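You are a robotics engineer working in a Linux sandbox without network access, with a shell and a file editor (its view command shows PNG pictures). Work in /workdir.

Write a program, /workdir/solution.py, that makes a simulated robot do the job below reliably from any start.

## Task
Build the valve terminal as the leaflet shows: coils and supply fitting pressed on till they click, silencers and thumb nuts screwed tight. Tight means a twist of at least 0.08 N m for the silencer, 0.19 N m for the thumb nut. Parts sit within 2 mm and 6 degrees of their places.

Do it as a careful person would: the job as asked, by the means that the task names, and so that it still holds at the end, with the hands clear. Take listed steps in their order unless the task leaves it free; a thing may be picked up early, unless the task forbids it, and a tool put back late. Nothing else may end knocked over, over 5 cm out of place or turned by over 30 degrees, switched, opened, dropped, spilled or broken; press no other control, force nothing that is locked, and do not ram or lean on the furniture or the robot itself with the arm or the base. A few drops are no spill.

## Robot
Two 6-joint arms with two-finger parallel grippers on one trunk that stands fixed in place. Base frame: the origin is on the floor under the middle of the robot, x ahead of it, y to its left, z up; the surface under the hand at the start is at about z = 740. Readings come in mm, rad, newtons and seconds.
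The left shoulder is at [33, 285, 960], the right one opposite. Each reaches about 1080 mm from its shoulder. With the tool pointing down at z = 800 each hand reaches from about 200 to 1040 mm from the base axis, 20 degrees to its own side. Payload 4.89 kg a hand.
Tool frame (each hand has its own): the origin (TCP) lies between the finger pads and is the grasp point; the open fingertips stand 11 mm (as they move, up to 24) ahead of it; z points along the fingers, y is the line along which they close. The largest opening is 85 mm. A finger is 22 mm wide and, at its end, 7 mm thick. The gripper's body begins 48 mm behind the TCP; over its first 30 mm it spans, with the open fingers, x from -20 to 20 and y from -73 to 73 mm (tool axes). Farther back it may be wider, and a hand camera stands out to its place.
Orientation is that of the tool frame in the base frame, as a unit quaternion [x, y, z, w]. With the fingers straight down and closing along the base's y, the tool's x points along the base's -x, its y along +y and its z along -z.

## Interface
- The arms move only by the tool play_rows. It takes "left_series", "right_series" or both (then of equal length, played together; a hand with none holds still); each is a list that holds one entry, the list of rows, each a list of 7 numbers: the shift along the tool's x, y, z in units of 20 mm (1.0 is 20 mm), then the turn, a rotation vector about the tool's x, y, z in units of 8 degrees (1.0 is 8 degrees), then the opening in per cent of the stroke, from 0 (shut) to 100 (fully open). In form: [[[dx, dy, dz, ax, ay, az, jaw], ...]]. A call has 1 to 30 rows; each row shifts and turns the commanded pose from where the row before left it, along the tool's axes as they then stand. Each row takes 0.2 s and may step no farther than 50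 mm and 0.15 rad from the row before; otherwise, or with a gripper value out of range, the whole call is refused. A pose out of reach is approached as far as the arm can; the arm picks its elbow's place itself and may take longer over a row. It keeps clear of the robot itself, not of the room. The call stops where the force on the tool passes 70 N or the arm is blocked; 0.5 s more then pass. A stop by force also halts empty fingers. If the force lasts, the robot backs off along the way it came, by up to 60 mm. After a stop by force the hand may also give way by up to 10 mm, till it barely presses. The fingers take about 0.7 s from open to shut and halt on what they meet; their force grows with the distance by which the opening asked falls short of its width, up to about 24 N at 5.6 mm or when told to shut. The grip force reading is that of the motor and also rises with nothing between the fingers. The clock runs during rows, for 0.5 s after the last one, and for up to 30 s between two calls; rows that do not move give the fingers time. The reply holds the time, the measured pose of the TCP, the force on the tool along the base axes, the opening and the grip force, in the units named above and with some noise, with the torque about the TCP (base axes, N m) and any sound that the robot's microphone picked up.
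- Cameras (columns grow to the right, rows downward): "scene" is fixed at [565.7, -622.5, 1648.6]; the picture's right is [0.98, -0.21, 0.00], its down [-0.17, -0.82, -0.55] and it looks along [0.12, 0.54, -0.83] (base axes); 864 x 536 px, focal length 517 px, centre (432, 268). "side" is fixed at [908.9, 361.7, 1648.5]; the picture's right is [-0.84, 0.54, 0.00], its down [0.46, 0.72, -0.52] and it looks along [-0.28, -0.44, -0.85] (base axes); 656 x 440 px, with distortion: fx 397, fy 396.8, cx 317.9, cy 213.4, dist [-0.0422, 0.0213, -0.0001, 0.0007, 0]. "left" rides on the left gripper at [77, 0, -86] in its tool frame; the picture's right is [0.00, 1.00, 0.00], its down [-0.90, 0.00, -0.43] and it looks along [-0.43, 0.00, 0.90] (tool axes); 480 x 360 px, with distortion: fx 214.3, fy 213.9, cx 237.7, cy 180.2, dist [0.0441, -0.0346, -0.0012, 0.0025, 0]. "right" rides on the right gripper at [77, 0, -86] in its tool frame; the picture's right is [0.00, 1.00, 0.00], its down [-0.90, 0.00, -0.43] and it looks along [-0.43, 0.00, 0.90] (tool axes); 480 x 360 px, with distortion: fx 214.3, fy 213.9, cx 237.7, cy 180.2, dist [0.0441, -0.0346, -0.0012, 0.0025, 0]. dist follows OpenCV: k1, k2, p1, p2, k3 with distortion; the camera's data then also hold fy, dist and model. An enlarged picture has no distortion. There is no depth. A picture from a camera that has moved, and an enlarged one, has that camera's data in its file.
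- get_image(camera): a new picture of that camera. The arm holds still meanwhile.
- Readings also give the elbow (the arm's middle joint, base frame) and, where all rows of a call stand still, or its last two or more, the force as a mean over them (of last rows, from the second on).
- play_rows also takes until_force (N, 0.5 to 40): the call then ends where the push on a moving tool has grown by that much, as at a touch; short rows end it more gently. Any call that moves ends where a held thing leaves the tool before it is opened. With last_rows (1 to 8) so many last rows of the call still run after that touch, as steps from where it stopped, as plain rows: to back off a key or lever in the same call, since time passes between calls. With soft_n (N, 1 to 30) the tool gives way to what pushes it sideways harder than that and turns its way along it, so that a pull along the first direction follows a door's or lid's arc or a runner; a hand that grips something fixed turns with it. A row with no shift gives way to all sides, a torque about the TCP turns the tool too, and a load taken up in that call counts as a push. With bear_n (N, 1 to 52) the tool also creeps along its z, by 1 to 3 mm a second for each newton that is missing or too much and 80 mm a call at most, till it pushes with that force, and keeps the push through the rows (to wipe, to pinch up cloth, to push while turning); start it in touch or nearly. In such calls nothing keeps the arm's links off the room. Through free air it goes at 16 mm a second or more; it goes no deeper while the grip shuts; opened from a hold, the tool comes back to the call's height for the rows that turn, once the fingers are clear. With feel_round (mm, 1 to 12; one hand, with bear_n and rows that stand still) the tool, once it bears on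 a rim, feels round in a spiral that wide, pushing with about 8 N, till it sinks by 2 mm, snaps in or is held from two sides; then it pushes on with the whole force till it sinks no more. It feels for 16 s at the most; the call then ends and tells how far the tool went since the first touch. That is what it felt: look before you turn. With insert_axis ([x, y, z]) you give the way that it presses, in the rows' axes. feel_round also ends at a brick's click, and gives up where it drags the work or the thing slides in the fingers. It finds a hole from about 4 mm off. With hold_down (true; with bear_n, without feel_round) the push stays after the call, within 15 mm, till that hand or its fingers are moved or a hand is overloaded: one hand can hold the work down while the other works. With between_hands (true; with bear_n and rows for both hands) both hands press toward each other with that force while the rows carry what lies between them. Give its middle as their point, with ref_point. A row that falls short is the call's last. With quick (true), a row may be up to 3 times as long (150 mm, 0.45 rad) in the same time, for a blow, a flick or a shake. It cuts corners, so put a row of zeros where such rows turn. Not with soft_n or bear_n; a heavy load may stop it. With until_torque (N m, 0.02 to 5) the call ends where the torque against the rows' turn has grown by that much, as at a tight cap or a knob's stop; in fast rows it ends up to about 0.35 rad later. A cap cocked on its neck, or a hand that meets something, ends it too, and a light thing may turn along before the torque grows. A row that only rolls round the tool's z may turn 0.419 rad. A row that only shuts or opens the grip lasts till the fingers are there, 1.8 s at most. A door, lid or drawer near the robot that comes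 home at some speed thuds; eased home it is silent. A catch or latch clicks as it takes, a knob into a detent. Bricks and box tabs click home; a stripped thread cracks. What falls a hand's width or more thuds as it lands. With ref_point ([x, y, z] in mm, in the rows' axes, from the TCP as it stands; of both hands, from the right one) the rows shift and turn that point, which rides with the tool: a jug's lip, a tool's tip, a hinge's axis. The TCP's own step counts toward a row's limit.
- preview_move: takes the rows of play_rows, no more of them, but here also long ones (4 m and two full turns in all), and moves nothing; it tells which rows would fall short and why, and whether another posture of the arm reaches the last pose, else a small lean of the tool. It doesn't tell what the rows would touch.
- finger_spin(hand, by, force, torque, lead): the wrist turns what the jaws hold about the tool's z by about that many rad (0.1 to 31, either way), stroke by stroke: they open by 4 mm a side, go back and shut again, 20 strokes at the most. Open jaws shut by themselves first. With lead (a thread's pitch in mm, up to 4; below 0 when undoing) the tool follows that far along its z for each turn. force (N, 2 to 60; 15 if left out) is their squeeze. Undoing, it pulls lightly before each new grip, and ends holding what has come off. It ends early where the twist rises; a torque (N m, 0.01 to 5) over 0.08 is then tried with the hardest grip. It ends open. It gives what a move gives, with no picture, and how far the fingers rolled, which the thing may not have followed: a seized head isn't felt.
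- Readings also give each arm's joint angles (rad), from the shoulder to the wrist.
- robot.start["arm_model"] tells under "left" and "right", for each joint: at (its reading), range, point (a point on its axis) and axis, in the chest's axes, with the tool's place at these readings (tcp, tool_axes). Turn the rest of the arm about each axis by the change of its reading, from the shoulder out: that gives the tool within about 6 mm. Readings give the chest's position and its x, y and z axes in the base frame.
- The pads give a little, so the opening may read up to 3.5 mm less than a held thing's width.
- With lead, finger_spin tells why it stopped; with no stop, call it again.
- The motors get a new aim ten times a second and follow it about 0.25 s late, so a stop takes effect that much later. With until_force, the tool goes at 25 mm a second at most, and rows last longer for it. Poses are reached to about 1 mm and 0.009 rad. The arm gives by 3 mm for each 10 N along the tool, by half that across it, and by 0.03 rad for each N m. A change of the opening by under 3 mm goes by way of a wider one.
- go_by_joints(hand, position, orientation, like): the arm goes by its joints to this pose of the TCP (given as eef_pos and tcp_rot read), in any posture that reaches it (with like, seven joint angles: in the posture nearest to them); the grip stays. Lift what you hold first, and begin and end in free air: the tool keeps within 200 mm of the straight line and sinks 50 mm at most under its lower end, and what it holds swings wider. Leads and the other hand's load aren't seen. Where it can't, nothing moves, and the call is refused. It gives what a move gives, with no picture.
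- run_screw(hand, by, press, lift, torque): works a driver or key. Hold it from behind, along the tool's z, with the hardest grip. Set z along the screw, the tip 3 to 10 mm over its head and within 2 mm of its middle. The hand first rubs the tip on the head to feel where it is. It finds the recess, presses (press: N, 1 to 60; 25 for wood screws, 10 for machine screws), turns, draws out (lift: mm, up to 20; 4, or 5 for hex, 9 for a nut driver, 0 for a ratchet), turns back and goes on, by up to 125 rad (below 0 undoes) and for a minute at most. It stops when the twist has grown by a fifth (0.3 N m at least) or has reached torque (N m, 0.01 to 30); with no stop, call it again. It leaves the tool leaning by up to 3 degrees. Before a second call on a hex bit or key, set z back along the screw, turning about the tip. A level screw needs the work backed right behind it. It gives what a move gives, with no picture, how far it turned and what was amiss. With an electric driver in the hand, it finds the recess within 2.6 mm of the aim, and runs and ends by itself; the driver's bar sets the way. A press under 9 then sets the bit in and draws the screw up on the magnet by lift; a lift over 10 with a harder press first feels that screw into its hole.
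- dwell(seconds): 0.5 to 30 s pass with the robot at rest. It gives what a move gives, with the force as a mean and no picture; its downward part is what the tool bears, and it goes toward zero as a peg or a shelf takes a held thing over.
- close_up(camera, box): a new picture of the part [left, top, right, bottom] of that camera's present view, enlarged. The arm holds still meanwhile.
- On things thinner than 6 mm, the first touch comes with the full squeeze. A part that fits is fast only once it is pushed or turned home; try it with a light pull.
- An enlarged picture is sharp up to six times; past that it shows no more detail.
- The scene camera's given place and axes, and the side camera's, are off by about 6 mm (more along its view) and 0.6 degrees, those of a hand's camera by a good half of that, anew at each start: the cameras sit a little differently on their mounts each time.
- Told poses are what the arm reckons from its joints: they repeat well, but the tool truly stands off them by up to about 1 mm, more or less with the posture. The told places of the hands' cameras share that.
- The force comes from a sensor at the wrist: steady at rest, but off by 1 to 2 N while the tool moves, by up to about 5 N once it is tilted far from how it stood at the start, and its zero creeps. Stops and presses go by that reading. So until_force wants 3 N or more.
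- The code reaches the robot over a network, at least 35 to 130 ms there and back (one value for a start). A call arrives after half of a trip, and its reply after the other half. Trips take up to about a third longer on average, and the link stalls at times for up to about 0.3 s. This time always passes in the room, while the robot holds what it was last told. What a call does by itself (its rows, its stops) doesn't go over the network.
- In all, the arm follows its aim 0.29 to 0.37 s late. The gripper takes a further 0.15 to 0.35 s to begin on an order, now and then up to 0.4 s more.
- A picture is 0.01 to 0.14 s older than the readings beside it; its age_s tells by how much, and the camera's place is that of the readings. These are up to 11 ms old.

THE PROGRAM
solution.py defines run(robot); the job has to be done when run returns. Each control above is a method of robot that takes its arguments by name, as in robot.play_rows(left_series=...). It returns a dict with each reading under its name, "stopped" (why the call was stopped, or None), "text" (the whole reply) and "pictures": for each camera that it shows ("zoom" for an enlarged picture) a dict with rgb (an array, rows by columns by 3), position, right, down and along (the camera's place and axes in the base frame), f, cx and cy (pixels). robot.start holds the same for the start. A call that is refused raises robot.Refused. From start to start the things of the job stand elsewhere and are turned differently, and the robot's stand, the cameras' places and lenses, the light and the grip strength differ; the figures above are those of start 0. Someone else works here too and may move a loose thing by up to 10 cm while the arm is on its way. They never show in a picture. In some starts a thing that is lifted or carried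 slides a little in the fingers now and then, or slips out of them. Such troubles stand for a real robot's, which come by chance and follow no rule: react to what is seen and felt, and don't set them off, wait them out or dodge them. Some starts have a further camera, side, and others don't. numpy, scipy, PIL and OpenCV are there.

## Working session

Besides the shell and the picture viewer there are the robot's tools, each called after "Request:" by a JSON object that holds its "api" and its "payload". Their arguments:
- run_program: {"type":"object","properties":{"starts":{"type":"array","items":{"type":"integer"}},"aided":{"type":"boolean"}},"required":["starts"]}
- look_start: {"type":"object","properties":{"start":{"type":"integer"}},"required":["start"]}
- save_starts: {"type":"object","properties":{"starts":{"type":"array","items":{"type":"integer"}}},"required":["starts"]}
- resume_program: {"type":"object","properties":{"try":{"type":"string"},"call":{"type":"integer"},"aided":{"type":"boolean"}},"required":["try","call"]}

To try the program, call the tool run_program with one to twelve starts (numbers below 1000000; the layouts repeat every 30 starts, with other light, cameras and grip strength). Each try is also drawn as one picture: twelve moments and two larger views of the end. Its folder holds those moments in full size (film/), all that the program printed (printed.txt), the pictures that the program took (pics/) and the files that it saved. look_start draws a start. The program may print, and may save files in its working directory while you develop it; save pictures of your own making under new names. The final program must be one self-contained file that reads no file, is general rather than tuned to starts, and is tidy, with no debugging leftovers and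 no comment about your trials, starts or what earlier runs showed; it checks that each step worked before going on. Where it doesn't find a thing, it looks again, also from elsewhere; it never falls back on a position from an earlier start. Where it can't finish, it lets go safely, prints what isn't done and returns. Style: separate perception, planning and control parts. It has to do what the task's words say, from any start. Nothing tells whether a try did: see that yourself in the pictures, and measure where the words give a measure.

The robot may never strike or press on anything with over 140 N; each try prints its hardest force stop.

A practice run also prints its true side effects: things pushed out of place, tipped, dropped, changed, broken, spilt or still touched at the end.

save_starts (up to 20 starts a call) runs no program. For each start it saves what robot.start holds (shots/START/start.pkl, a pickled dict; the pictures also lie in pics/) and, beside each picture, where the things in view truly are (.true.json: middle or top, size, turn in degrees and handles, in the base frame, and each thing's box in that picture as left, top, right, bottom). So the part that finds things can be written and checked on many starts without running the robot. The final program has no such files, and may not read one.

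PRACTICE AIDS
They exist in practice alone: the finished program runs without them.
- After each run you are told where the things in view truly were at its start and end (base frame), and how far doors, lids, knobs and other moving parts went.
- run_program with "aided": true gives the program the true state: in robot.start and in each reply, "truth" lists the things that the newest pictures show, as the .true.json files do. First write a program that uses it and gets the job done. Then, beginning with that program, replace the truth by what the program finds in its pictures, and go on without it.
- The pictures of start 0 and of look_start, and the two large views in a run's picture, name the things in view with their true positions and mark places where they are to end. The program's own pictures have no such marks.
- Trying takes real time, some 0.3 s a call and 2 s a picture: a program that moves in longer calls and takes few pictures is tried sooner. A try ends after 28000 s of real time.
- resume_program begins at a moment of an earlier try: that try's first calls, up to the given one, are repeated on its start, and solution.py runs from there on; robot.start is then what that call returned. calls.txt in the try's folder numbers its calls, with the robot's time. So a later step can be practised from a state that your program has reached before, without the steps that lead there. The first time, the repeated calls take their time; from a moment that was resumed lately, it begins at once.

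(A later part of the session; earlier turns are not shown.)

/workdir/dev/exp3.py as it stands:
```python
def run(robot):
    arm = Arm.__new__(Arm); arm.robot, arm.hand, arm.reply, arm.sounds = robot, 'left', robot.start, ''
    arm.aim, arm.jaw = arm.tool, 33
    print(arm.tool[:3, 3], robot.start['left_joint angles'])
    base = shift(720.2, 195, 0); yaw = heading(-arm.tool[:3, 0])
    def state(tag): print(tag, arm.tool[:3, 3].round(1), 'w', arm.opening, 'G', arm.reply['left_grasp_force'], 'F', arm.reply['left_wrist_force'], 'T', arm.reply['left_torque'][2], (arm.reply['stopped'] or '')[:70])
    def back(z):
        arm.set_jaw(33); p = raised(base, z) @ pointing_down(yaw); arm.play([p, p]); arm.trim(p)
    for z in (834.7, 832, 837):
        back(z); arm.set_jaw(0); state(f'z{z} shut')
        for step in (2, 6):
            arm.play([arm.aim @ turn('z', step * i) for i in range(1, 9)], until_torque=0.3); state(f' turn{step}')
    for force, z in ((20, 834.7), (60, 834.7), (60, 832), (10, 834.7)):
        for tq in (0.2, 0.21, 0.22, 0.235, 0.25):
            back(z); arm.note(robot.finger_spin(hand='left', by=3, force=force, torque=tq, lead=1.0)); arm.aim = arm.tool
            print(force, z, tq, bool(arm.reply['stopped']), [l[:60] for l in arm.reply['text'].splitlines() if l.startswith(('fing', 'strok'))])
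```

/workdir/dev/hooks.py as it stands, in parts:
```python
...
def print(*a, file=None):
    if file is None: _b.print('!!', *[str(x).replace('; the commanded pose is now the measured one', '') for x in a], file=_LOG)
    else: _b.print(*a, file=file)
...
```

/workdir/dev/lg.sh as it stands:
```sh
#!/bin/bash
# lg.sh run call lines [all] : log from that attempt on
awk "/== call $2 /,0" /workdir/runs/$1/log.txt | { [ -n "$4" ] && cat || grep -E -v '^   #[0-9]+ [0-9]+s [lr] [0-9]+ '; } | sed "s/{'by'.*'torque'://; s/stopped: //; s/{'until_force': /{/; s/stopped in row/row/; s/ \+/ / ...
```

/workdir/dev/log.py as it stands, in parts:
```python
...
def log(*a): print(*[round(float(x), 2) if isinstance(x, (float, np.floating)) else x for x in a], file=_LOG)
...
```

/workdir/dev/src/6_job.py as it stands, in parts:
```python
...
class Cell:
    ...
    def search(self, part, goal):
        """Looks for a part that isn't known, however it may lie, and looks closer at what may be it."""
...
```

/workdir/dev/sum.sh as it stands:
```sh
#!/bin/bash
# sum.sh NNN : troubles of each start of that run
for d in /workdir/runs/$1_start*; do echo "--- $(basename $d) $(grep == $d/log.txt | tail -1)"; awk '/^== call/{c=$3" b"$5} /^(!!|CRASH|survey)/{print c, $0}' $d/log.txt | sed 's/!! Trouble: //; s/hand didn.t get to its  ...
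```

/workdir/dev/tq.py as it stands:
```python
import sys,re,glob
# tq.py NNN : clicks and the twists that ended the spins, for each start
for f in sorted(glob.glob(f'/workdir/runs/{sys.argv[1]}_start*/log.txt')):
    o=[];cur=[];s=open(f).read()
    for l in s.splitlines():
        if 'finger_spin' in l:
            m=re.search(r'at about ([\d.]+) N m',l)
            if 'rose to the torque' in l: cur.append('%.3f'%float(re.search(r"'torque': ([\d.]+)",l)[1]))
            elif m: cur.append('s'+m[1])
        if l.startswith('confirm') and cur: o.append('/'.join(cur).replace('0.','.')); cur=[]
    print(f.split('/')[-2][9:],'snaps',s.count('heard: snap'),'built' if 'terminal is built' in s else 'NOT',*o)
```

Request:
{"api": "run_program", "payload": {"starts": [216,217,218,219,220,221,222,223,224,225,226,258]}}

```text
start 216: the program ran to its end; ended at 1477 s after 487 calls; force stops 0; side effects: none; picture: runs/037_start216/film.png
truly, at the start (base frame, mm): seal plate middle [544.0, 297.0, 753.0], turned -89.0 degrees; blue valve middle [487.0, 33.0, 760.0], turned -9.0 degrees; seal plate middle [653.0, 157.0, 742.0], turned -87.0 degrees; red valve middle [573.0, 48.0, 760.0], turned 5.0 degrees; seal plate middle [617.0, 196.0, 742.0], turned -94.0 degrees; gold valve middle [779.0, -122.0, 760.0], turned -25.0 degrees; seal plate middle [556.0, 134.0, 753.0], turned -75.0 degrees; blue valve middle [665.0, 257.0, 760.0], turned 111.0 degrees; clamp bar middle [533.0, -55.0, 754.0], turned -90.0 degrees; solenoid coil middle [716.0, -249.0, 754.0], turned 104.0 degrees; solenoid coil middle [600.0, -197.0, 754.0], turned -170.0 degrees; solenoid coil middle [773.0, -17.0, 754.0], turned 25.0 degrees; solenoid coil middle [615.0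, -404.0, 754.0], turned -63.0 degrees; silencer middle [508.0, -354.0, 761.0], turned -29.0 degrees; thumb nut middle [480.0, -133.0, 747.0], turned 2.0 degrees; silencer middle [693.0, -376.0, 761.0], turned -88.0 degrees
truly, at the end (base frame, mm): seal plate middle [672.0, 2.0, 766.0], turned -90.0 degrees; blue valve middle [687.0, 2.0, 789.0], turned -89.0 degrees; seal plate middle [672.0, -36.0, 766.0], turned -90.0 degrees; red valve middle [686.0, -36.0, 789.0], turned -89.0 degrees; seal plate middle [672.0, -112.0, 766.0], turned -90.0 degrees; gold valve middle [687.0, -74.0, 789.0], turned -90.0 degrees; seal plate middle [672.0, -74.0, 766.0], turned -90.0 degrees; blue valve middle [687.0, -112.0, 789.0], turned -91.0 degrees; clamp bar middle [670.0, -56.0, 802.0], turned -90.0 degrees; solenoid coil middle [719.0, -74.0, 797.0], turned -90.0 degrees; solenoid coil middle [719.0, 3.0, 797.0], turned -90.0 degrees; solenoid coil middle [719.0, -113.0, 797.0], turned -91.0 degrees; solenoid coil middle [718.0, -36.0, 797.0], turned -89.0 degrees; silencer middle [700.0, 82.0, 785.0], turned 1.0 degrees; thumb nut middle [670.0, 45.0, 812.0], turned -69.0 degrees; silencer middle [700.0, -192.0, 785.0], turned -88.0 degrees

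start 217: the program ran to its end; ended at 1576 s after 560 calls; force stops 0; side effects: none; picture: runs/037_start217/film.png
truly, at the start (base frame, mm): seal plate middle [476.0, 258.0, 752.0], turned -84.0 degrees; blue valve middle [747.0, 192.0, 760.0], turned 78.0 degrees; seal plate middle [616.0, 100.0, 742.0], turned -95.0 degrees; red valve middle [604.0, 211.0, 760.0], turned -125.0 degrees; seal plate middle [489.0, 52.0, 742.0], turned -92.0 degrees; gold valve middle [419.0, -83.0, 760.0], turned 169.0 degrees; seal plate middle [521.0, 98.0, 752.0], turned -88.0 degrees; blue valve middle [660.0, 306.0, 760.0], turned 67.0 degrees; clamp bar middle [542.0, -135.0, 743.0], turned -86.0 degrees; solenoid coil middle [760.0, -409.0, 754.0], turned 95.0 degrees; solenoid coil middle [608.0, -416.0, 754.0], turned 64.0 degrees; solenoid coil middle [661.0, -408.0, 754.0], turned 20.0 degrees; solenoid coil middle [636.0, -480.0, 754.0], turned -100.0 degrees; silencer middle [516.0, -272.0, 761.0], turned 180.0 degrees; thumb nut middle [691.0, -148.0, 747.0], turned -118.0 degrees; silencer middle [426.0, -295.0, 761.0], turned 86.0 degrees
truly, at the end (base frame, mm): seal plate middle [622.0, -124.0, 766.0], turned -90.0 degrees; blue valve middle [636.0, -48.0, 789.0], turned -90.0 degrees; seal plate middle [622.0, -86.0, 766.0], turned -90.0 degrees; red valve middle [636.0, -86.0, 789.0], turned -89.0 degrees; seal plate middle [622.0, -48.0, 766.0], turned -90.0 degrees; gold valve middle [637.0, -124.0, 789.0], turned -90.0 degrees; seal plate middle [622.0, -162.0, 766.0], turned -90.0 degrees; blue valve middle [636.0, -163.0, 789.0], turned -90.0 degrees; clamp bar middle [620.0, -106.0, 802.0], turned -90.0 degrees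; solenoid coil middle [668.0, -85.0, 797.0], turned -90.0 degrees; solenoid coil middle [669.0, -124.0, 797.0], turned -90.0 degrees; solenoid coil middle [668.0, -48.0, 797.0], turned -90.0 degrees; solenoid coil middle [668.0, -163.0, 797.0], turned -90.0 degrees; silencer middle [650.0, 32.0, 785.0], turned 149.0 degrees; thumb nut middle [620.0, -5.0, 812.0], turned 146.0 degrees; silencer middle [650.0, -242.0, 785.0], turned 72.0 degrees

start 218: the program ran to its end; ended at 1627 s after 505 calls; force stops 0; side effects: none; picture: runs/037_start218/film.png
truly, at the start (base frame, mm): seal plate middle [607.0, 477.0, 742.0], turned -75.0 degrees; blue valve middle [718.0, 308.0, 760.0], turned 117.0 degrees; seal plate middle [601.0, 387.0, 742.0], turned -92.0 degrees; red valve middle [489.0, 513.0, 760.0], turned -41.0 degrees; seal plate middle [544.0, 350.0, 753.0], turned -93.0 degrees; gold valve middle [717.0, 445.0, 760.0], turned 19.0 degrees; seal plate middle [558.0, 231.0, 742.0], turned -121.0 degrees; blue valve middle [790.0, 424.0, 760.0], turned 17.0 degrees; clamp bar middle [562.0, 76.0, 751.0], turned -97.0 degrees; solenoid coil middle [801.0, 106.0, 754.0], turned 159.0 degrees; solenoid coil middle [769.0, 25.0, 754.0], turned -177.0 degrees; solenoid coil middle [778.0, -30.0, 754.0], turned 136.0 degrees; solenoid coil middle [596.0, -168.0, 754.0], turned 16.0 degrees; silencer middle [884.0, -132.0, 761.0], turned 146.0 degrees; thumb nut middle [471.0, -92.0, 747.0], turned 35.0 degrees; silencer middle [756.0, -101.0, 761.0], turned -9.0 degrees
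truly, at the end (base frame, mm): seal plate middle [672.0, 38.0, 766.0], turned -90.0 degrees; blue valve middle [687.0, 38.0, 789.0], turned -90.0 degrees; seal plate middle [672.0, 76.0, 766.0], turned -90.0 degrees; red valve middle [687.0, 114.0, 789.0], turned -89.0 degrees; seal plate middle [672.0, 114.0, 766.0], turned -90.0 degrees; gold valve middle [687.0, 76.0, 789.0], turned -90.0 degrees; seal plate middle [672.0, 152.0, 766.0], turned -90.0 degrees; blue valve middle [686.0, 152.0, 789.0], turned -90.0 degrees; clamp bar middle [670.0, 95.0, 802.0], turned -90.0 degrees; solenoid coil middle [718.0, 152.0, 797.0], turned -90.0 degrees; solenoid coil middle [719.0, 38.0, 797.0], turned -90.0 degrees; solenoid coil middle [719.0, 76.0, 797.0], turned -89.0 degrees; solenoid coil middle [719.0, 114.0, 797.0], turned -90.0 degrees; silencer middle [700.0, -42.0, 785.0], turned 142.0 degrees; thumb nut middle [670.0, -5.0, 812.0], turned 13.0 degrees; silencer middle [700.0, 232.0, 785.0], turned -73.0 degrees

start 219: the program ran to its end; ended at 1417 s after 487 calls; force stops 0; side effects: none; picture: runs/037_start219/film.png
truly, at the start (base frame, mm): seal plate middle [719.0, 330.0, 742.0], turned -107.0 degrees; blue valve middle [534.0, 48.0, 760.0], turned 166.0 degrees; seal plate middle [577.0, 289.0, 752.0], turned -90.0 degrees; red valve middle [809.0, 124.0, 760.0], turned 18.0 degrees; seal plate middle [593.0, 244.0, 753.0], turned -91.0 degrees; gold valve middle [727.0, 235.0, 760.0], turned 151.0 degrees; seal plate middle [577.0, 183.0, 752.0], turned -85.0 degrees; blue valve middle [797.0, 274.0, 760.0], turned 4.0 degrees; clamp bar middle [588.0, 11.0, 754.0], turned -90.0 degrees; solenoid coil middle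 [799.0, -214.0, 754.0], turned 177.0 degrees; solenoid coil middle [739.0, -242.0, 754.0], turned -175.0 degrees; solenoid coil middle [533.0, -251.0, 754.0], turned -156.0 degrees; solenoid coil middle [811.0, -299.0, 754.0], turned -79.0 degrees; silencer middle [687.0, -204.0, 761.0], turned 23.0 degrees; thumb nut middle [632.0, -8.0, 747.0], turned 165.0 degrees; silencer middle [825.0, -122.0, 761.0], turned -66.0 degrees
truly, at the end (base frame, mm): seal plate middle [722.0, 14.0, 766.0], turned -90.0 degrees; blue valve middle [736.0, 52.0, 789.0], turned -90.0 degrees; seal plate middle [722.0, -24.0, 766.0], turned -90.0 degrees; red valve middle [736.0, 14.0, 789.0], turned -89.0 degrees; seal plate middle [722.0, 52.0, 766.0], turned -90.0 degrees; gold valve middle [736.0, -24.0, 789.0], turned -89.0 degrees; seal plate middle [722.0, -62.0, 766.0], turned -90.0 degrees; blue valve middle [737.0, -62.0, 789.0], turned -90.0 degrees; clamp bar middle [720.0, -5.0, 802.0], turned -90.0 degrees; solenoid coil middle [769.0, -62.0, 797.0], turned -90.0 degrees; solenoid coil middle [768.0, -23.0, 797.0], turned -89.0 degrees; solenoid coil middle [768.0, 15.0, 797.0], turned -89.0 degrees; solenoid coil middle [768.0, 51.0, 797.0], turned -91.0 degrees; silencer middle [750.0, 132.0, 785.0], turned 46.0 degrees; thumb nut middle [720.0, 95.0, 812.0], turned 136.0 degrees; silencer middle [750.0, -142.0, 785.0], turned -59.0 degrees

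start 220: the program ran to its end; ended at 1428 s after 468 calls; force stops 0; side effects: none; picture: runs/037_start220/film.png
truly, at the start (base frame, mm): seal plate middle [548.0, 320.0, 749.0], turned -90.0 degrees; blue valve middle [760.0, 17.0, 760.0], turned -12.0 degrees; seal plate middle [556.0, 248.0, 753.0], turned -88.0 degrees; red valve middle [661.0, 264.0, 760.0], turned -142.0 degrees; seal plate middle [529.0, 181.0, 753.0], turned -90.0 degrees; gold valve middle [625.0, 143.0, 760.0], turned 173.0 degrees; seal plate middle [511.0, 116.0, 742.0], turned -99.0 degrees; blue valve middle [477.0, 305.0, 760.0], turned 177.0 degrees; clamp bar middle [505.0, -64.0, 750.0], turned -99.0 degrees; solenoid coil middle [563.0, -148.0, 754.0], turned 96.0 degrees; solenoid coil middle [829.0, -432.0, 754.0], turned -131.0 degrees; solenoid coil middle [727.0, -229.0, 754.0], turned 34.0 degrees; solenoid coil middle [790.0, -312.0, 754.0], turned 24.0 degrees; silencer middle [727.0, -362.0, 761.0], turned 89.0 degrees; thumb nut middle [638.0, -260.0, 747.0], turned 8.0 degrees; silencer middle [691.0, -334.0, 761.0], turned 82.0 degrees
truly, at the end (base frame, mm): seal plate middle [672.0, -112.0, 766.0], turned -90.0 degrees; blue valve middle [686.0, 2.0, 789.0], turned -89.0 degrees; seal plate middle [672.0, 2.0, 766.0], turned -90.0 degrees; red valve middle [687.0, -36.0, 789.0], turned -90.0 degrees; seal plate middle [672.0, -74.0, 766.0], turned -90.0 degrees; gold valve middle [687.0, -74.0, 789.0], turned -89.0 degrees; seal plate middle [672.0, -36.0, 766.0], turned -90.0 degrees; blue valve middle [686.0, -112.0, 789.0], turned -90.0 degrees; clamp bar middle [670.0, -55.0, 802.0], turned -90.0 degrees; solenoid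 coil middle [719.0, -74.0, 797.0], turned -90.0 degrees; solenoid coil middle [718.0, 3.0, 797.0], turned -89.0 degrees; solenoid coil middle [718.0, -112.0, 797.0], turned -90.0 degrees; solenoid coil middle [719.0, -36.0, 797.0], turned -90.0 degrees; silencer middle [700.0, -192.0, 785.0], turned 70.0 degrees; thumb nut middle [670.0, -155.0, 812.0], turned -87.0 degrees; silencer middle [700.0, 82.0, 785.0], turned 53.0 degrees

start 221: the program ran to its end; ended at 1481 s after 507 calls; force stops 0; side effects: none; picture: runs/037_start221/film.png
truly, at the start (base frame, mm): seal plate middle [637.0, 384.0, 742.0], turned -71.0 degrees; blue valve middle [792.0, 334.0, 760.0], turned -177.0 degrees; seal plate middle [526.0, 423.0, 752.0], turned -89.0 degrees; red valve middle [692.0, 491.0, 760.0], turned 156.0 degrees; seal plate middle [579.0, 247.0, 742.0], turned -62.0 degrees; gold valve middle [582.0, 140.0, 760.0], turned 166.0 degrees; seal plate middle [527.0, 303.0, 752.0], turned -88.0 degrees; blue valve middle [871.0, 409.0, 760.0], turned -8.0 degrees; clamp bar middle [533.0, 95.0, 754.0], turned -90.0 degrees; solenoid coil middle [588.0, 4.0, 754.0], turned 177.0 degrees; solenoid coil middle [676.0, -237.0, 754.0], turned -109.0 degrees; solenoid coil middle [657.0, -130.0, 754.0], turned -124.0 degrees; solenoid coil middle [781.0, -32.0, 754.0], turned -138.0 degrees; silencer middle [588.0, -107.0, 761.0], turned -170.0 degrees; thumb nut middle [578.0, 56.0, 747.0], turned -165.0 degrees; silencer middle [567.0, -267.0, 761.0], turned 17.0 degrees
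truly, at the end (base frame, mm): seal plate middle [672.0, 114.0, 766.0], turned -90.0 degrees; blue valve middle [687.0, 38.0, 789.0], turned -89.0 degrees; seal plate middle [672.0, 76.0, 766.0], turned -90.0 degrees; red valve middle [686.0, 114.0, 789.0], turned -90.0 degrees; seal plate middle [672.0, 152.0, 766.0], turned -90.0 degrees; gold valve middle [686.0, 76.0, 789.0], turned -89.0 degrees; seal plate middle [672.0, 38.0, 766.0], turned -90.0 degrees; blue valve middle [686.0, 152.0, 789.0], turned -90.0 degrees; clamp bar middle [669.0, 95.0, 802.0], turned -90.0 degrees; solenoid coil middle [719.0, 38.0, 797.0], turned -90.0 degrees; solenoid coil middle [718.0, 76.0, 797.0], turned -89.0 degrees; solenoid coil middle [718.0, 152.0, 797.0], turned -90.0 degrees; solenoid coil middle [718.0, 114.0, 797.0], turned -90.0 degrees; silencer middle [700.0, 232.0, 785.0], turned -143.0 degrees; thumb nut middle [670.0, -5.0, 812.0], turned 159.0 degrees; silencer middle [700.0, -42.0, 785.0], turned 31.0 degrees

start 222: the program ran to its end; ended at 1895 s after 607 calls; force stops 0; side effects: none; picture: runs/037_start222/film.png
truly, at the start (base frame, mm): seal plate middle [796.0, 351.0, 742.0], turned -109.0 degrees; blue valve middle [917.0, 95.0, 760.0], turned 174.0 degrees; seal plate middle [703.0, 394.0, 753.0], turned -106.0 degrees; red valve middle [855.0, 416.0, 760.0], turned -71.0 degrees; seal plate middle [805.0, 297.0, 742.0], turned -91.0 degrees; gold valve middle [768.0, 201.0, 760.0], turned -7.0 degrees; seal plate middle [682.0, 211.0, 744.0], turned -71.0 degrees; blue valve middle [971.0, 378.0, 760.0], turned -82.0 degrees; clamp bar middle [661.0, 34.0, 750.0], turned -101.0 degrees; solenoid coil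 middle [862.0, -204.0, 754.0], turned 177.0 degrees; solenoid coil middle [688.0, -108.0, 754.0], turned -78.0 degrees; solenoid coil middle [936.0, -69.0, 754.0], turned -73.0 degrees; solenoid coil middle [741.0, -36.0, 754.0], turned 29.0 degrees; silencer middle [631.0, -180.0, 761.0], turned 86.0 degrees; thumb nut middle [736.0, -255.0, 747.0], turned -58.0 degrees; silencer middle [745.0, -144.0, 761.0], turned 127.0 degrees
truly, at the end (base frame, mm): seal plate middle [822.0, 26.0, 766.0], turned -91.0 degrees; blue valve middle [836.0, 102.0, 789.0], turned -90.0 degrees; seal plate middle [822.0, 102.0, 766.0], turned -90.0 degrees; red valve middle [836.0, 64.0, 789.0], turned -89.0 degrees; seal plate middle [822.0, 64.0, 766.0], turned -90.0 degrees; gold valve middle [836.0, 26.0, 789.0], turned -90.0 degrees; seal plate middle [822.0, -12.0, 766.0], turned -90.0 degrees; blue valve middle [836.0, -12.0, 789.0], turned -90.0 degrees; clamp bar middle [820.0, 45.0, 802.0], turned -90.0 degrees; solenoid coil middle [868.0, -12.0, 797.0], turned -90.0 degrees; solenoid coil middle [868.0, 102.0, 797.0], turned -90.0 degrees; solenoid coil middle [868.0, 26.0, 797.0], turned -90.0 degrees; solenoid coil middle [868.0, 64.0, 797.0], turned -89.0 degrees; silencer middle [850.0, 182.0, 785.0], turned 125.0 degrees; thumb nut middle [820.0, -55.0, 812.0], turned -66.0 degrees; silencer middle [850.0, -92.0, 785.0], turned 142.0 degrees

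start 223: the program ran to its end; ended at 1894 s after 684 calls; force stops 0; side effects: none; picture: runs/037_start223/film.png
truly, at the start (base frame, mm): seal plate middle [726.0, 287.0, 742.0], turned -104.0 degrees; blue valve middle [876.0, -42.0, 760.0], turned -135.0 degrees; seal plate middle [645.0, 323.0, 753.0], turned -100.0 degrees; red valve middle [744.0, 377.0, 760.0], turned -103.0 degrees; seal plate middle [695.0, 241.0, 744.0], turned -96.0 degrees; gold valve middle [831.0, 234.0, 760.0], turned -29.0 degrees; seal plate middle [627.0, 141.0, 742.0], turned -99.0 degrees; blue valve middle [702.0, 108.0, 760.0], turned 4.0 degrees; clamp bar middle [605.0, -17.0, 743.0], turned -91.0 degrees; solenoid coil middle [994.0, -269.0, 754.0], turned 45.0 degrees; solenoid coil middle [889.0, -289.0, 754.0], turned 5.0 degrees; solenoid coil middle [751.0, -247.0, 754.0], turned -114.0 degrees; solenoid coil middle [696.0, -80.0, 754.0], turned -120.0 degrees; silencer middle [805.0, -275.0, 761.0], turned -107.0 degrees; thumb nut middle [592.0, -240.0, 747.0], turned -103.0 degrees; silencer middle [670.0, 7.0, 761.0], turned -179.0 degrees
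truly, at the end (base frame, mm): seal plate middle [772.0, -24.0, 766.0], turned -90.0 degrees; blue valve middle [786.0, 52.0, 789.0], turned -89.0 degrees; seal plate middle [772.0, 14.0, 766.0], turned -90.0 degrees; red valve middle [786.0, 14.0, 789.0], turned -89.0 degrees; seal plate middle [772.0, -62.0, 766.0], turned -90.0 degrees; gold valve middle [786.0, -25.0, 789.0], turned -90.0 degrees; seal plate middle [772.0, 52.0, 766.0], turned -90.0 degrees; blue valve middle [786.0, -62.0, 789.0], turned -89.0 degrees; clamp bar middle [770.0, -5.0, 802.0], turned -90.0 degrees; solenoid coil middle [818.0, -61.0, 797.0], turned -89.0 degrees; solenoid coil middle [818.0, -25.0, 797.0], turned -90.0 degrees; solenoid coil middle [818.0, 15.0, 797.0], turned -89.0 degrees; solenoid coil middle [818.0, 53.0, 797.0], turned -89.0 degrees; silencer middle [800.0, -142.0, 785.0], turned -90.0 degrees; thumb nut middle [770.0, -105.0, 812.0], turned -111.0 degrees; silencer middle [800.0, 132.0, 785.0], turned 174.0 degrees

start 224: the program ran to its end; ended at 1644 s after 597 calls; force stops 0; side effects: none; picture: runs/037_start224/film.png
truly, at the start (base frame, mm): seal plate middle [678.0, 373.0, 748.0], turned -89.0 degrees; blue valve middle [860.0, 240.0, 760.0], turned 127.0 degrees; seal plate middle [693.0, 315.0, 753.0], turned -94.0 degrees; red valve middle [860.0, 380.0, 760.0], turned -142.0 degrees; seal plate middle [697.0, 242.0, 753.0], turned -92.0 degrees; gold valve middle [957.0, 207.0, 760.0], turned -12.0 degrees; seal plate middle [704.0, 136.0, 742.0], turned -122.0 degrees; blue valve middle [774.0, 333.0, 760.0], turned -178.0 degrees; clamp bar middle [737.0, -104.0, 743.0], turned -94.0 degrees; solenoid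 coil middle [855.0, -349.0, 754.0], turned -95.0 degrees; solenoid coil middle [1051.0, -181.0, 754.0], turned -97.0 degrees; solenoid coil middle [837.0, -304.0, 754.0], turned -79.0 degrees; solenoid coil middle [669.0, -140.0, 754.0], turned 43.0 degrees; silencer middle [771.0, -281.0, 761.0], turned 166.0 degrees; thumb nut middle [857.0, -254.0, 747.0], turned 83.0 degrees; silencer middle [966.0, 17.0, 761.0], turned 21.0 degrees
truly, at the end (base frame, mm): seal plate middle [822.0, -62.0, 766.0], turned -90.0 degrees; blue valve middle [837.0, -62.0, 789.0], turned -90.0 degrees; seal plate middle [822.0, -24.0, 766.0], turned -91.0 degrees; red valve middle [836.0, 14.0, 789.0], turned -89.0 degrees; seal plate middle [822.0, 14.0, 766.0], turned -90.0 degrees; gold valve middle [836.0, -24.0, 789.0], turned -89.0 degrees; seal plate middle [822.0, 51.0, 766.0], turned -90.0 degrees; blue valve middle [837.0, 52.0, 789.0], turned -91.0 degrees; clamp bar middle [820.0, -5.0, 802.0], turned -90.0 degrees; solenoid coil middle [869.0, 14.0, 797.0], turned -89.0 degrees; solenoid coil middle [869.0, -62.0, 797.0], turned -90.0 degrees; solenoid coil middle [868.0, -23.0, 797.0], turned -89.0 degrees; solenoid coil middle [869.0, 51.0, 797.0], turned -90.0 degrees; silencer middle [850.0, -142.0, 785.0], turned 180.0 degrees; thumb nut middle [820.0, 95.0, 812.0], turned -49.0 degrees; silencer middle [850.0, 132.0, 785.0], turned 25.0 degrees

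start 225: the program ran to its end; ended at 1681 s after 589 calls; force stops 0; side effects: none; picture: runs/037_start225/film.png
truly, at the start (base frame, mm): seal plate middle [750.0, 284.0, 742.0], turned -96.0 degrees; blue valve middle [809.0, 116.0, 760.0], turned 58.0 degrees; seal plate middle [668.0, 225.0, 752.0], turned -93.0 degrees; red valve middle [620.0, 41.0, 760.0], turned -97.0 degrees; seal plate middle [654.0, 179.0, 753.0], turned -87.0 degrees; gold valve middle [951.0, 230.0, 760.0], turned -71.0 degrees; seal plate middle [624.0, 121.0, 751.0], turned -84.0 degrees; blue valve middle [783.0, 202.0, 760.0], turned -81.0 degrees; clamp bar middle [600.0, -103.0, 743.0], turned -86.0 degrees; solenoid coil middle [875.0, -65.0, 754.0], turned 173.0 degrees; solenoid coil middle [880.0, -375.0, 754.0], turned -7.0 degrees; solenoid coil middle [697.0, -203.0, 754.0], turned 143.0 degrees; solenoid coil middle [905.0, -456.0, 754.0], turned -100.0 degrees; silencer middle [905.0, -111.0, 761.0], turned -132.0 degrees; thumb nut middle [671.0, -68.0, 747.0], turned 27.0 degrees; silencer middle [883.0, -151.0, 761.0], turned -44.0 degrees
truly, at the end (base frame, mm): seal plate middle [772.0, -124.0, 766.0], turned -90.0 degrees; blue valve middle [787.0, -162.0, 789.0], turned -90.0 degrees; seal plate middle [772.0, -162.0, 766.0], turned -90.0 degrees; red valve middle [786.0, -86.0, 789.0], turned -90.0 degrees; seal plate middle [772.0, -48.0, 766.0], turned -90.0 degrees; gold valve middle [786.0, -124.0, 789.0], turned -90.0 degrees; seal plate middle [772.0, -86.0, 766.0], turned -90.0 degrees; blue valve middle [787.0, -48.0, 789.0], turned -89.0 degrees; clamp bar middle [770.0, -105.0, 802.0], turned -90.0 degrees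; solenoid coil middle [819.0, -162.0, 797.0], turned -90.0 degrees; solenoid coil middle [819.0, -47.0, 797.0], turned -90.0 degrees; solenoid coil middle [818.0, -86.0, 797.0], turned -91.0 degrees; solenoid coil middle [818.0, -124.0, 797.0], turned -90.0 degrees; silencer middle [800.0, -242.0, 785.0], turned -167.0 degrees; thumb nut middle [770.0, -5.0, 812.0], turned -63.0 degrees; silencer middle [800.0, 32.0, 785.0], turned -17.0 degrees

start 226: the program ran to its end; ended at 1870 s after 507 calls; force stops 0; side effects: none; picture: runs/037_start226/film.png
truly, at the start (base frame, mm): seal plate middle [648.0, 395.0, 753.0], turned -90.0 degrees; blue valve middle [641.0, 466.0, 760.0], turned 27.0 degrees; seal plate middle [644.0, 344.0, 753.0], turned -96.0 degrees; red valve middle [775.0, 411.0, 760.0], turned -128.0 degrees; seal plate middle [649.0, 287.0, 753.0], turned -91.0 degrees; gold valve middle [848.0, 228.0, 760.0], turned -103.0 degrees; seal plate middle [737.0, 252.0, 742.0], turned -118.0 degrees; blue valve middle [690.0, 150.0, 760.0], turned 16.0 degrees; clamp bar middle [591.0, 63.0, 743.0], turned -84.0 degrees; solenoid coil middle [882.0, -147.0, 754.0], turned -170.0 degrees; solenoid coil middle [885.0, -223.0, 754.0], turned -13.0 degrees; solenoid coil middle [593.0, -297.0, 754.0], turned 153.0 degrees; solenoid coil middle [608.0, -121.0, 754.0], turned 112.0 degrees; silencer middle [698.0, -104.0, 761.0], turned -123.0 degrees; thumb nut middle [826.0, -184.0, 747.0], turned -148.0 degrees; silencer middle [889.0, 22.0, 761.0], turned -31.0 degrees
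truly, at the end (base frame, mm): seal plate middle [772.0, 26.0, 766.0], turned -90.0 degrees; blue valve middle [786.0, -12.0, 789.0], turned -90.0 degrees; seal plate middle [772.0, 64.0, 766.0], turned -90.0 degrees; red valve middle [786.0, 64.0, 789.0], turned -89.0 degrees; seal plate middle [772.0, 102.0, 766.0], turned -90.0 degrees; gold valve middle [786.0, 26.0, 789.0], turned -90.0 degrees; seal plate middle [772.0, -12.0, 766.0], turned -90.0 degrees; blue valve middle [787.0, 102.0, 789.0], turned -89.0 degrees; clamp bar middle [770.0, 45.0, 802.0], turned -90.0 degrees; solenoid coil middle [818.0, 26.0, 797.0], turned -90.0 degrees; solenoid coil middle [818.0, -12.0, 797.0], turned -90.0 degrees; solenoid coil middle [818.0, 64.0, 797.0], turned -89.0 degrees; solenoid coil middle [819.0, 103.0, 797.0], turned -89.0 degrees; silencer middle [800.0, 182.0, 785.0], turned -127.0 degrees; thumb nut middle [770.0, -55.0, 812.0], turned -155.0 degrees; silencer middle [800.0, -92.0, 785.0], turned -43.0 degrees

start 258: the program ran to its end; ended at 1645 s after 554 calls; force stops 0; side effects: none; picture: runs/037_start258/film.png
truly, at the start (base frame, mm): seal plate middle [535.0, 378.0, 742.0], turned -86.0 degrees; blue valve middle [478.0, 83.0, 760.0], turned -156.0 degrees; seal plate middle [554.0, 310.0, 753.0], turned -85.0 degrees; red valve middle [654.0, 207.0, 760.0], turned 116.0 degrees; seal plate middle [526.0, 261.0, 752.0], turned -85.0 degrees; gold valve middle [817.0, 323.0, 760.0], turned 95.0 degrees; seal plate middle [570.0, 113.0, 742.0], turned -114.0 degrees; blue valve middle [656.0, 324.0, 760.0], turned -91.0 degrees; clamp bar middle [572.0, -81.0, 748.0], turned -73.0 degrees; solenoid coil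 middle [611.0, -258.0, 754.0], turned 158.0 degrees; solenoid coil middle [796.0, -309.0, 754.0], turned -84.0 degrees; solenoid coil middle [493.0, -99.0, 754.0], turned 175.0 degrees; solenoid coil middle [680.0, -270.0, 754.0], turned 31.0 degrees; silencer middle [646.0, -175.0, 748.0], turned -91.0 degrees; thumb nut middle [677.0, -328.0, 747.0], turned 35.0 degrees; silencer middle [746.0, -115.0, 761.0], turned -76.0 degrees
truly, at the end (base frame, mm): seal plate middle [672.0, -24.0, 766.0], turned -90.0 degrees; blue valve middle [686.0, -62.0, 789.0], turned -90.0 degrees; seal plate middle [672.0, 14.0, 766.0], turned -90.0 degrees; red valve middle [687.0, 14.0, 789.0], turned -89.0 degrees; seal plate middle [672.0, -62.0, 766.0], turned -90.0 degrees; gold valve middle [687.0, -24.0, 789.0], turned -89.0 degrees; seal plate middle [672.0, 52.0, 766.0], turned -90.0 degrees; blue valve middle [687.0, 52.0, 789.0], turned -89.0 degrees; clamp bar middle [670.0, -4.0, 802.0], turned -90.0 degrees; solenoid coil middle [719.0, -24.0, 797.0], turned -89.0 degrees; solenoid coil middle [719.0, 53.0, 797.0], turned -90.0 degrees; solenoid coil middle [719.0, 15.0, 797.0], turned -89.0 degrees; solenoid coil middle [718.0, -62.0, 797.0], turned -90.0 degrees; silencer middle [700.0, -142.0, 785.0], turned 80.0 degrees; thumb nut middle [670.0, -105.0, 812.0], turned 31.0 degrees; silencer middle [700.0, 132.0, 785.0], turned -70.0 degrees
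```

```bash
cd /workdir/dev; ./sum.sh 037 12 | grep -v "is built" | grep -v "held thing left"; python tq.py 037; grep -c "held thing left" ../runs/037*/log.txt | cut -d: -f2 | tr '\n' ' '; grep -h "^confirm.*coil" ../runs/037_start223/log.txt ../runs/037_start224/log.txt
```

```text
--- 037_start216 == call 486 built 18 sim 1473s real 1550s cpu 129s
--- 037_start217 == call 559 built 18 sim 1572s real 1587s cpu 140s
169 b4 the seal plate slipped out
411 b13 the fingers missed the coil
--- 037_start218 == call 504 built 18 sim 1620s real 1614s cpu 126s
57 b0 the supply fitting isn't in its place
384 b15 the fingers missed the clamp bar
--- 037_start219 == call 486 built 18 sim 1412s real 1424s cpu 111s
--- 037_start220 == call 467 built 18 sim 1423s real 1492s cpu 123s
--- 037_start221 == call 506 built 18 sim 1476s real 1525s cpu 123s
57 b0 the supply fitting isn't where it was
213 b6 the fingers missed the seal plate
--- 037_start222 == call 606 built 18 sim 1890s real 1856s cpu 141s
56 b0 the supply fitting isn't in its place
82 b0 the supply fitting didn't click
102 b0 the supply fitting didn't click
123 b0 the supply fitting didn't click
152 b0 the supply fitting isn't where it was
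--- 037_start223 == call 683 built 18 sim 1888s real 1901s cpu 173s
294 b9 the fingers met something beside the gold valve
305 b9 the fingers met something beside the gold valve
315 b9 the fingers met something beside the gold valve
327 b9 the fingers met something beside the gold valve
340 b9 the fingers met something beside the gold valve
353 b9 the fingers met something beside the gold valve
366 b9 the fingers met something beside the gold valve
378 b9 the fingers met something beside the gold valve
388 b9 the fingers met something beside the gold valve
401 b9 the fingers met something beside the gold valve
414 b9 the fingers met something beside the gold valve
--- 037_start224 == call 596 built 18 sim 1638s real 1799s cpu 179s
55 b0 the supply fitting isn't in its place
--- 037_start225 == call 588 built 18 sim 1677s real 1722s cpu 159s
190 b5 the fingers missed the seal plate
316 b10 the blue valve has slid too far in the fingers
--- 037_start226 == call 506 built 18 sim 1865s real 1813s cpu 112s
--- 037_start258 == call 553 built 18 sim 1640s real 1651s cpu 143s
215 b5 the fingers missed the seal plate
216 snaps 5 built .135/.135 .135/.135 .245/.220 .245/.220
217 snaps 5 built .135/.135 .135/.135 .245/.220 .245/.220
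218 snaps 5 built .135/.135 .135/.135 .245/.220 .245/.220
219 snaps 5 built .135/.135 .135/.135 .245/.220 .245/.220
220 snaps 5 built .135/.135 .135/.135 .245/.220 .245/.220
221 snaps 5 built .135/.135 .135/.135 .245/.220 .245/.220
222 snaps 6 built .135/.135 .135/.135 .245/.220 .220/.220
223 snaps 5 built .135/.135 .135/.135 .245/.220 .245/.220
224 snaps 5 built .135/.135 .135/.135 .245/.220 .245/.220
225 snaps 5 built .135/.135 .135/.135 .245/.220 .245/.220
226 snaps 5 built .135/.135 .135/.135 .195/.192 .245/.220
258 snaps 5 built .135/.135 .135/.135 .245/.220 .245/.220
2 1 0 2 0 2 2 4 2 6 0 0 confirm d92 coil [ 0.3  0.   0.  -0.  -0.  -0.3] 0.89
confirm d97 coil [ 0.1  0.   0.  -0.  -0.   0.2] 0.89
confirm d102 coil [ 0.1  0.   0.  -0.  -0.  -0.2] 0.9
confirm d109 coil [ 0.1  0.   0.   0.  -0.  -0.2] 0.89
confirm d73 coil [-0.  -0.   0.  -0.  -0.   0.5] 0.89
confirm d78 coil [ 0.2  0.  -0.  -0.  -0.  -0.1] 0.93
confirm d83 coil [ 0.1 -0.   0.  -0.  -0.   0.2] 0.87
confirm d90 coil [ 0.1  0.1 -0.   0.  -0.   0.2] 0.9
```

```bash
cd /workdir/dev; grep -h "^confirm" ../runs/02[2-9]*/log.txt ../runs/03[347]*/log.txt | python -c "
import sys,re,collections
D=collections.defaultdict(list)
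for l in sys.stdin:
    m=re.match(r'confirm d\d+ (.*) \[.*\] (\S+)',l); D[m[1]].append(float(m[2]))
for k,v in D.items(): v=sorted(v); print(k,len(v),v[:12],v[len(v)//2])
"; grep -n "= Kind(" src/2b_models.py | cut -c1-100; c=$(grep "== call" ../runs/037_start222/log.txt | head -1 | awk '{print $3}'); W=130 ./lg.sh 037_start222 $c 50; grep "finger_spin" ../runs/037_start226/log.txt | sed "s/{'by'.*'torque'://; s/the twist at the wrist rose.*/rose/; s/finger_spin//; s/, 'lead': 1.0}//" | cut -c1-150 | tail -15
```

```text
supply fitting 102 [0.13, 0.24, 0.54, 0.6, 0.61, 0.61, 0.62, 0.63, 0.63, 0.63, 0.65, 0.65] 0.73
silencer 190 [0.52, 0.52, 0.52, 0.52, 0.53, 0.53, 0.53, 0.53, 0.53, 0.53, 0.53, 0.53] 0.59
seal plate 376 [0.82, 0.85, 0.86, 0.86, 0.87, 0.87, 0.87, 0.87, 0.87, 0.87, 0.87, 0.87] 0.92
blue valve 188 [0.62, 0.69, 0.7, 0.71, 0.71, 0.71, 0.72, 0.72, 0.72, 0.72, 0.72, 0.73] 0.88
red valve 94 [0.73, 0.75, 0.78, 0.85, 0.85, 0.85, 0.85, 0.86, 0.86, 0.86, 0.86, 0.86] 0.87
gold valve 94 [0.63, 0.63, 0.63, 0.64, 0.64, 0.64, 0.65, 0.65, 0.67, 0.67, 0.81, 0.82] 0.85
coil 376 [0.75, 0.79, 0.79, 0.81, 0.81, 0.81, 0.82, 0.82, 0.83, 0.84, 0.84, 0.84] 0.89
clamp bar 94 [0.49, 0.63, 0.7, 0.71, 0.72, 0.72, 0.72, 0.72, 0.72, 0.73, 0.73, 0.73] 0.82
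thumb nut 187 [0.59, 0.6, 0.61, 0.61, 0.62, 0.62, 0.62, 0.64, 0.64, 0.64, 0.65, 0.65] 0.76
73:SUPPLY_FITTING = Kind("supply fitting", FITTING, BLUE, 0.58, ROUND_RESTS,
75:SILENCERS = Kind("silencer", SILENCER, CREAM, 0.52, ROUND_RESTS,
77:SEAL_PLATES = Kind("seal plate", PLATE, GREEN, 0.65,
85:COILS = Kind("coil", COIL, BLACK, 0.62, (*BOX_RESTS, *(Rest(turn("y", pitch)) for pitch in (-90, 
88:CLAMP_BAR = Kind("clamp bar", BAR, METAL, 0.65,
92:THUMB_NUTS = Kind("thumb nut", NUT, METAL, 0.58, ROUND_RESTS, (Grip((0, 0, 9), Y, 24.5, 4), Grip(
== call 56 built 0 sim 99s real 226s cpu 38s
look d1 supply fitting[ 963. -131. 753.]t0s0.82 moved [ 3.2 0.4 -0.9 2.2 -4. 49. ] True
pick supply fitting right final w 14 28.0 lean 20 cost 15 
hold d2 [-0.3 0.2 -0. -0. -0. 1.3] True 0.58
base d3 [0.4 0. 0.2 0. 0. 0.1] 0.88
in supply fitting True [0.1 0. 0.5] calls 3
base d4 [ 0.5 -0.3 0.1 -0.1 0. -0. ] 0.87
confirm d5 supply fitting [-3.9 -2.1 4.9 0.1 0. 25.7] 0.54
!! Trouble: the supply fitting isn't in its place
review d6 [801. 180.] 2 1s supply fitting[804. 181. 776.]t5s0.77
== call 82 built 0 sim 186s real 310s cpu 44s
look d7 supply fitting[804. 181. 776.]t5s0.59 moved [ 0.5 -0.3 0. 0. -0. 10.6] True
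pick supply fitting left final w 14 28.0 lean 5 cost 4 
!! Trouble: the supply fitting didn't click
review d8 [806. 180.] 2 1s
== call 102 built 0 sim 237s real 354s cpu 48s
look d9 supply fitting[805. 182. 774.]t0s0.70 moved [ 0.2 0.7 -2. 0. 0. 13.7] True
pick supply fitting left final w 14 28.0 lean 0 cost 2 
!! Trouble: the supply fitting didn't click
review d10 [804. 182.] 2 1s
== call 123 built 0 sim 288s real 394s cpu 52s
look d11 supply fitting[806. 183. 771.]t0s0.71 moved [ 1. 2.2 -5.1 0. -0. 11.4] True
pick supply fitting left final w 14 28.0 lean 0 cost 2 
hold d12 [-0.7 0.1 -0. -0. -0. -0.6] True 0.59
base d13 [-0.1 -1.5 -0.6 -0.2 0.1 -0.1] 0.77
in supply fitting True [-0.3 -0.1 2.6] calls 3
!! Trouble: the supply fitting didn't click
review d14 [805. 181.] 2 1s GONE supply fitting
== call 152 built 0 sim 351s real 452s cpu 56s
review d15 [806. 181.] 2 1s
stray supply fitting[820. 174. 777.]t88s0.72 2s
look d16 supply fitting[820. 174. 777.]t88s0.72 moved [0. 0. 0. 0. 0. 0.] False
!! Trouble: the supply fitting isn't where it was
review d17 [820. 174.] 2 1s
stray supply fitting[846. 156. 774.]t79s0.69 3s
== call 163 built 0 sim 382s real 484s cpu 65s
look d18 supply fitting[844. 156. 778.]t90s0.58 moved [-2.1 0.8 6.7 1.4 13.7 -1.7] True
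pick supply fitting left relay to [930. 219. 747.] tilt 90 w 26 36.0 lean 0 cost 8 
hold d19 [ 0.6 0.3 0. -0. 0. -1.1] True 0.47
== call 177 built 0 sim 420s real 521s cpu 69s
look d20 supply fitting[922. 208. 747.]t90s0.80 moved [-2.1 0. -1.1 0.4 -0.2 -1. ] True
pick supply fitting left relay to [924. 208. 740.] tilt 0 w 14 28.0 lean 30 cost 13 
hold d21 [ 0.5 0.4 0.1 -0.5 0.6 -0.4] True 0.7
== call 194 built 0 sim 460s real 558s cpu 73s
look d22 supply fitting[924. 208. 753.]t0s0.82 moved [-1. -0.3 -0.7 0.3 0.3 46.9] True
pick supply fitting left final w 14 28.0 lean 0 cost 3 
hold d23 [-0.1 -0.1 0. 0.6 -0.2 0.6] True 0.84
base d24 [-0. -1.2 -0.8 -0.2 0. -0.2] 0.78
in supply fitting True [-0.4 -0.1 0.9] calls 3
base d25 [ 0.2 -1.3 -0.7 -0.2 0. -0.2] 0.81

   #130 438s l   0.135 [800.3 -92.2 800. ] F [-0.2 -0.5 -0.2] Tz 0.01 w 23.6 fingers rolled: 0.0 / strokes: 2 / stopped: rose
   #434 1072s l   0.245 [769.9 144.7 836.5] F [ 0.8 -1.3 -0.1] Tz 0.02 w 37.6 fingers rolled: 15.882 / strokes: 6
   #437 1139s l   0.245 [770.2 144.6 836.9] F [ 0.9 -1.8  0.6] Tz -0.01 w 37.6 fingers rolled: 15.708 / strokes: 6
   #442 1207s l   0.245 [770.  144.8 837.7] F [ 1.  -1.2  0.1] Tz 0.0 w 37.6 fingers rolled: 15.708 / strokes: 6
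   #445 1274s l   0.22 [770.3 144.7 836.6] F [ 0.5 -1.6  0.2] Tz 0.0 w 37.6 fingers rolled: 15.708 / strokes: 6
   #449 1340s l   0.22 [769.9 144.9 837.3] F [ 0.5 -1.8  0.4] Tz 0.02 w 38.0 fingers rolled: 15.708 / strokes: 6
   #452 1407s l   0.20500000000000002 [769.8 144.7 836.2] F [ 0.5 -1.6  0.4] Tz 0.0 w 38.0 fingers rolled: 15.708 / strokes: 6
   #455 1474s l   0.2 [770.  144.9 833.2] F [ 0.  -2.2  0.7] Tz 0.01 w 37.6 fingers rolled: 15.708 / strokes: 6
   #458 1540s l   0.2 [769.5 144.8 833.5] F [ 0.3 -2.2  0.5] Tz 0.02 w 38.0 fingers rolled: 15.708 / strokes: 6
   #461 1598s l   0.195 [770.1 144.7 834.8] F [ 0.4 -2.1  0.6] Tz 0.01 w 37.6 fingers rolled: 6.65 / strokes: 6 / stopped: rose
   #464 1613s l   0.192 [770.3 144.6 835. ] F [ 0.4 -2.2  0.8] Tz 0.01 w 37.6 fingers rolled: 0.0 / strokes: 2 / stopped: rose
   #491 1723s r   0.245 [769.9 -56.  834.3] F [1.  0.3 0.3] Tz 0.0 w 36.9 fingers rolled: 15.882 / strokes: 6
   #495 1791s r   0.245 [769.8 -56.2 833.4] F [1.  0.2 0. ] Tz 0.01 w 37.6 fingers rolled: 15.708 / strokes: 6
   #499 1832s r   0.245 [770.  -55.9 834.7] F [ 1.1  0.7 -0.1] Tz 0.0 w 38.0 fingers rolled: 4.049 / strokes: 4 / stopped: rose
   #502 1862s r   0.22 [770.2 -55.9 834.6] F [ 1.3  0.7 -0.5] Tz -0.01 w 37.6 fingers rolled: 2.81 / strokes: 4 / stopped: rose
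```

```bash
cd /workdir/dev; f() { sed "s/{'by'.*'torque'://; s/the twist at the wrist rose.*/rose/; s/finger_spin//; s/, 'lead': 1.0}//; s/{'until_force': /{/; s/stopped.*row/row/; s/ \+/ /g" | cut -c1-120; }; grep -B16 -A8 "#434 " ../runs/037_start226/log.txt | f; echo; grep -B7 "#491 " ../runs/037_start226/log.txt | f
cat > t.py <<'EOF'
import glob,re,collections
C=collections.Counter()
for f in sorted(glob.glob('/workdir/runs/0[23]*/log.txt')):
    if int(f.split('/')[-2][:3])<22: continue
    for blk in open(f).read().split('== call'):
        m=re.search(r'pick (thumb nut|silencer)',blk)
        r=re.findall(r'finger_spin.*rolled: (\S+) / strokes: \d+(.*)',blk)
        if m and r:
            tot=0
            for a,b in r:
                tot+=float(a)
                if 'rose' in b: break
            C[m[1],round(tot/3)*3]+=1
            if tot>(45 if m[1]=='thumb nut' else 24): print(f.split('/')[-2],m[1],round(tot))
print(sorted(C.items()))
EOF
python t.py
```

```text
 #419 987s l 13 {5} [770. 145. 845.8] F [-0.1 -1.7 0.3] Tz 0.02 w 24.7 row 5: FORCE
 #420 988s l 11 {7} [770. 144.9 845.8] F [-0.1 -1.4 0.7] Tz 0.02 w 24.7 row 4: FORCE
 #421 990s l 3 [770. 144.8 849.8] F [ 0.3 -1.8 -0.6] Tz 0.02 w 24.7 
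 #422 991s l 14 {4} [769.9 144.8 844.7] F [ 0.4 -1.6 0.7] Tz 0.04 w 24.7 row 6: FORCE
 #423 993s l 11 {5} [769.8 144.7 844.7] F [ 0.1 -1.7 0.8] Tz 0.04 w 24.7 row 4: FORCE
 #424 994s l 3 [772.1 144.3 849. ] F [ 0.4 -1.2 -0.2] Tz 0.02 w 24.7 
 #425 995s l 2 [771.9 143.9 850.3] F [ 0.5 -1.3 -0.1] Tz 0.0 w 24.7 
 #426 996s l 14 {4} [771.9 144.2 848.1] F [ 0.1 -1.4 0.6] Tz 0.02 w 24.7 row 4: FORCE
 #427 998s l 13 {5} [772.1 144. 847.6] F [ 0. -1.5 0.1] Tz 0.02 w 24.7 row 4: FORCE
 #428 1000s l 13 {7} [771.9 144. 844.1] F [-0.4 -1.2 0.3] Tz 0.02 w 24.7 row 7: FORCE
in thumb nut True [ 1.3 -0.6 9.6] calls 15
 #429 1004s l 19 {'bear_n': 6} [768.8 143.4 844. ] F [-0.2 -0.8 5. ] Tz 0.03 w 24.7 
 #430 1006s l 1 [768.7 143.5 844. ] F [ 0.4 -1.8 0. ] Tz 0.02 w 32.7 
 #431 1007s l 2 [770.1 144.8 834.8] F [ 0.2 -1.9 0. ] Tz 0.01 w 32.7 
 #432 1008s l 2 [770.8 144.4 836.8] F [ 0.3 -1.5 -0.2] Tz 0.04 w 32.7 
 #433 1009s l 2 [769.8 145. 836.9] F [ 0.4 -1.8 -0.3] Tz 0.02 w 32.7 
 #434 1072s l 0.245 [769.9 144.7 836.5] F [ 0.8 -1.3 -0.1] Tz 0.02 w 37.6 fingers rolled: 15.882 / strokes: 6
 #435 1074s l 1 [769.9 144.7 836.5] F [ 0.8 -1.1 -0.2] Tz 0.02 w 32.3 
 #436 1075s l 2 [770. 144.8 836.5] F [ 0.5 -1.3 0.3] Tz -0.01 w 32.3 
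 #437 1139s l 0.245 [770.2 144.6 836.9] F [ 0.9 -1.8 0.6] Tz -0.01 w 37.6 fingers rolled: 15.708 / strokes: 6
 #438 1140s l 1 [770.2 144.6 836.9] F [ 0.9 -1.6 0.7] Tz 0.0 w 32.7 
 #439 1141s l 2 [771. 145.5 836.8] F [ 0.5 -1.5 0.1] Tz 0.0 w 32.7 
 #440 1142s l 2 [769.6 144.3 836.8] F [ 0.6 -1.5 0.4] Tz 0.0 w 32.7 
 #441 1143s l 2 [770.7 144.3 836.7] F [ 1.1 -1.8 0.1] Tz 0.0 w 32.7 
 #442 1207s l 0.245 [770. 144.8 837.7] F [ 1. -1.2 0.1] Tz 0.0 w 37.6 fingers rolled: 15.708 / strokes: 6

 #485 1650s r 14 {4} [770. -55.7 841. ] F [0.3 1.3 0.4] Tz 0.01 w 24.7 row 8: FORCE
in thumb nut True [0.2 0.4 6.7] calls 4
 #486 1655s r 19 {'bear_n': 6} [769.8 -56. 840.5] F [1.9 7.6 5.8] Tz 0.03 w 24.7 
 #487 1657s r 1 [769.8 -56. 840.5] F [0.8 1. 0.4] Tz 0.0 w 32.7 
 #488 1658s r 2 [770.1 -59.1 834.3] F [ 0.7 0.6 -0.1] Tz 0.0 w 32.7 
 #489 1659s r 2 [769.4 -55.5 837.5] F [0.6 0.8 0. ] Tz -0.01 w 32.7 
 #490 1660s r 2 [769.9 -56.5 836.5] F [1.3 0.6 0.1] Tz -0.01 w 32.7 
 #491 1723s r 0.245 [769.9 -56. 834.3] F [1. 0.3 0.3] Tz 0.0 w 36.9 fingers rolled: 15.882 / strokes: 6
034_start212 thumb nut 47
037_start222 thumb nut 45
037_start226 thumb nut 132
[(('silencer', 15), 183), (('silencer', 18), 7), (('thumb nut', 0), 1), (('thumb nut', 36), 178), (('thumb nut', 39), 5), (('thumb nut', 42), 1), (('thumb nut', 45), 1), (('thumb nut', 48), 1), (('thumb nut', 132), 1)]
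```

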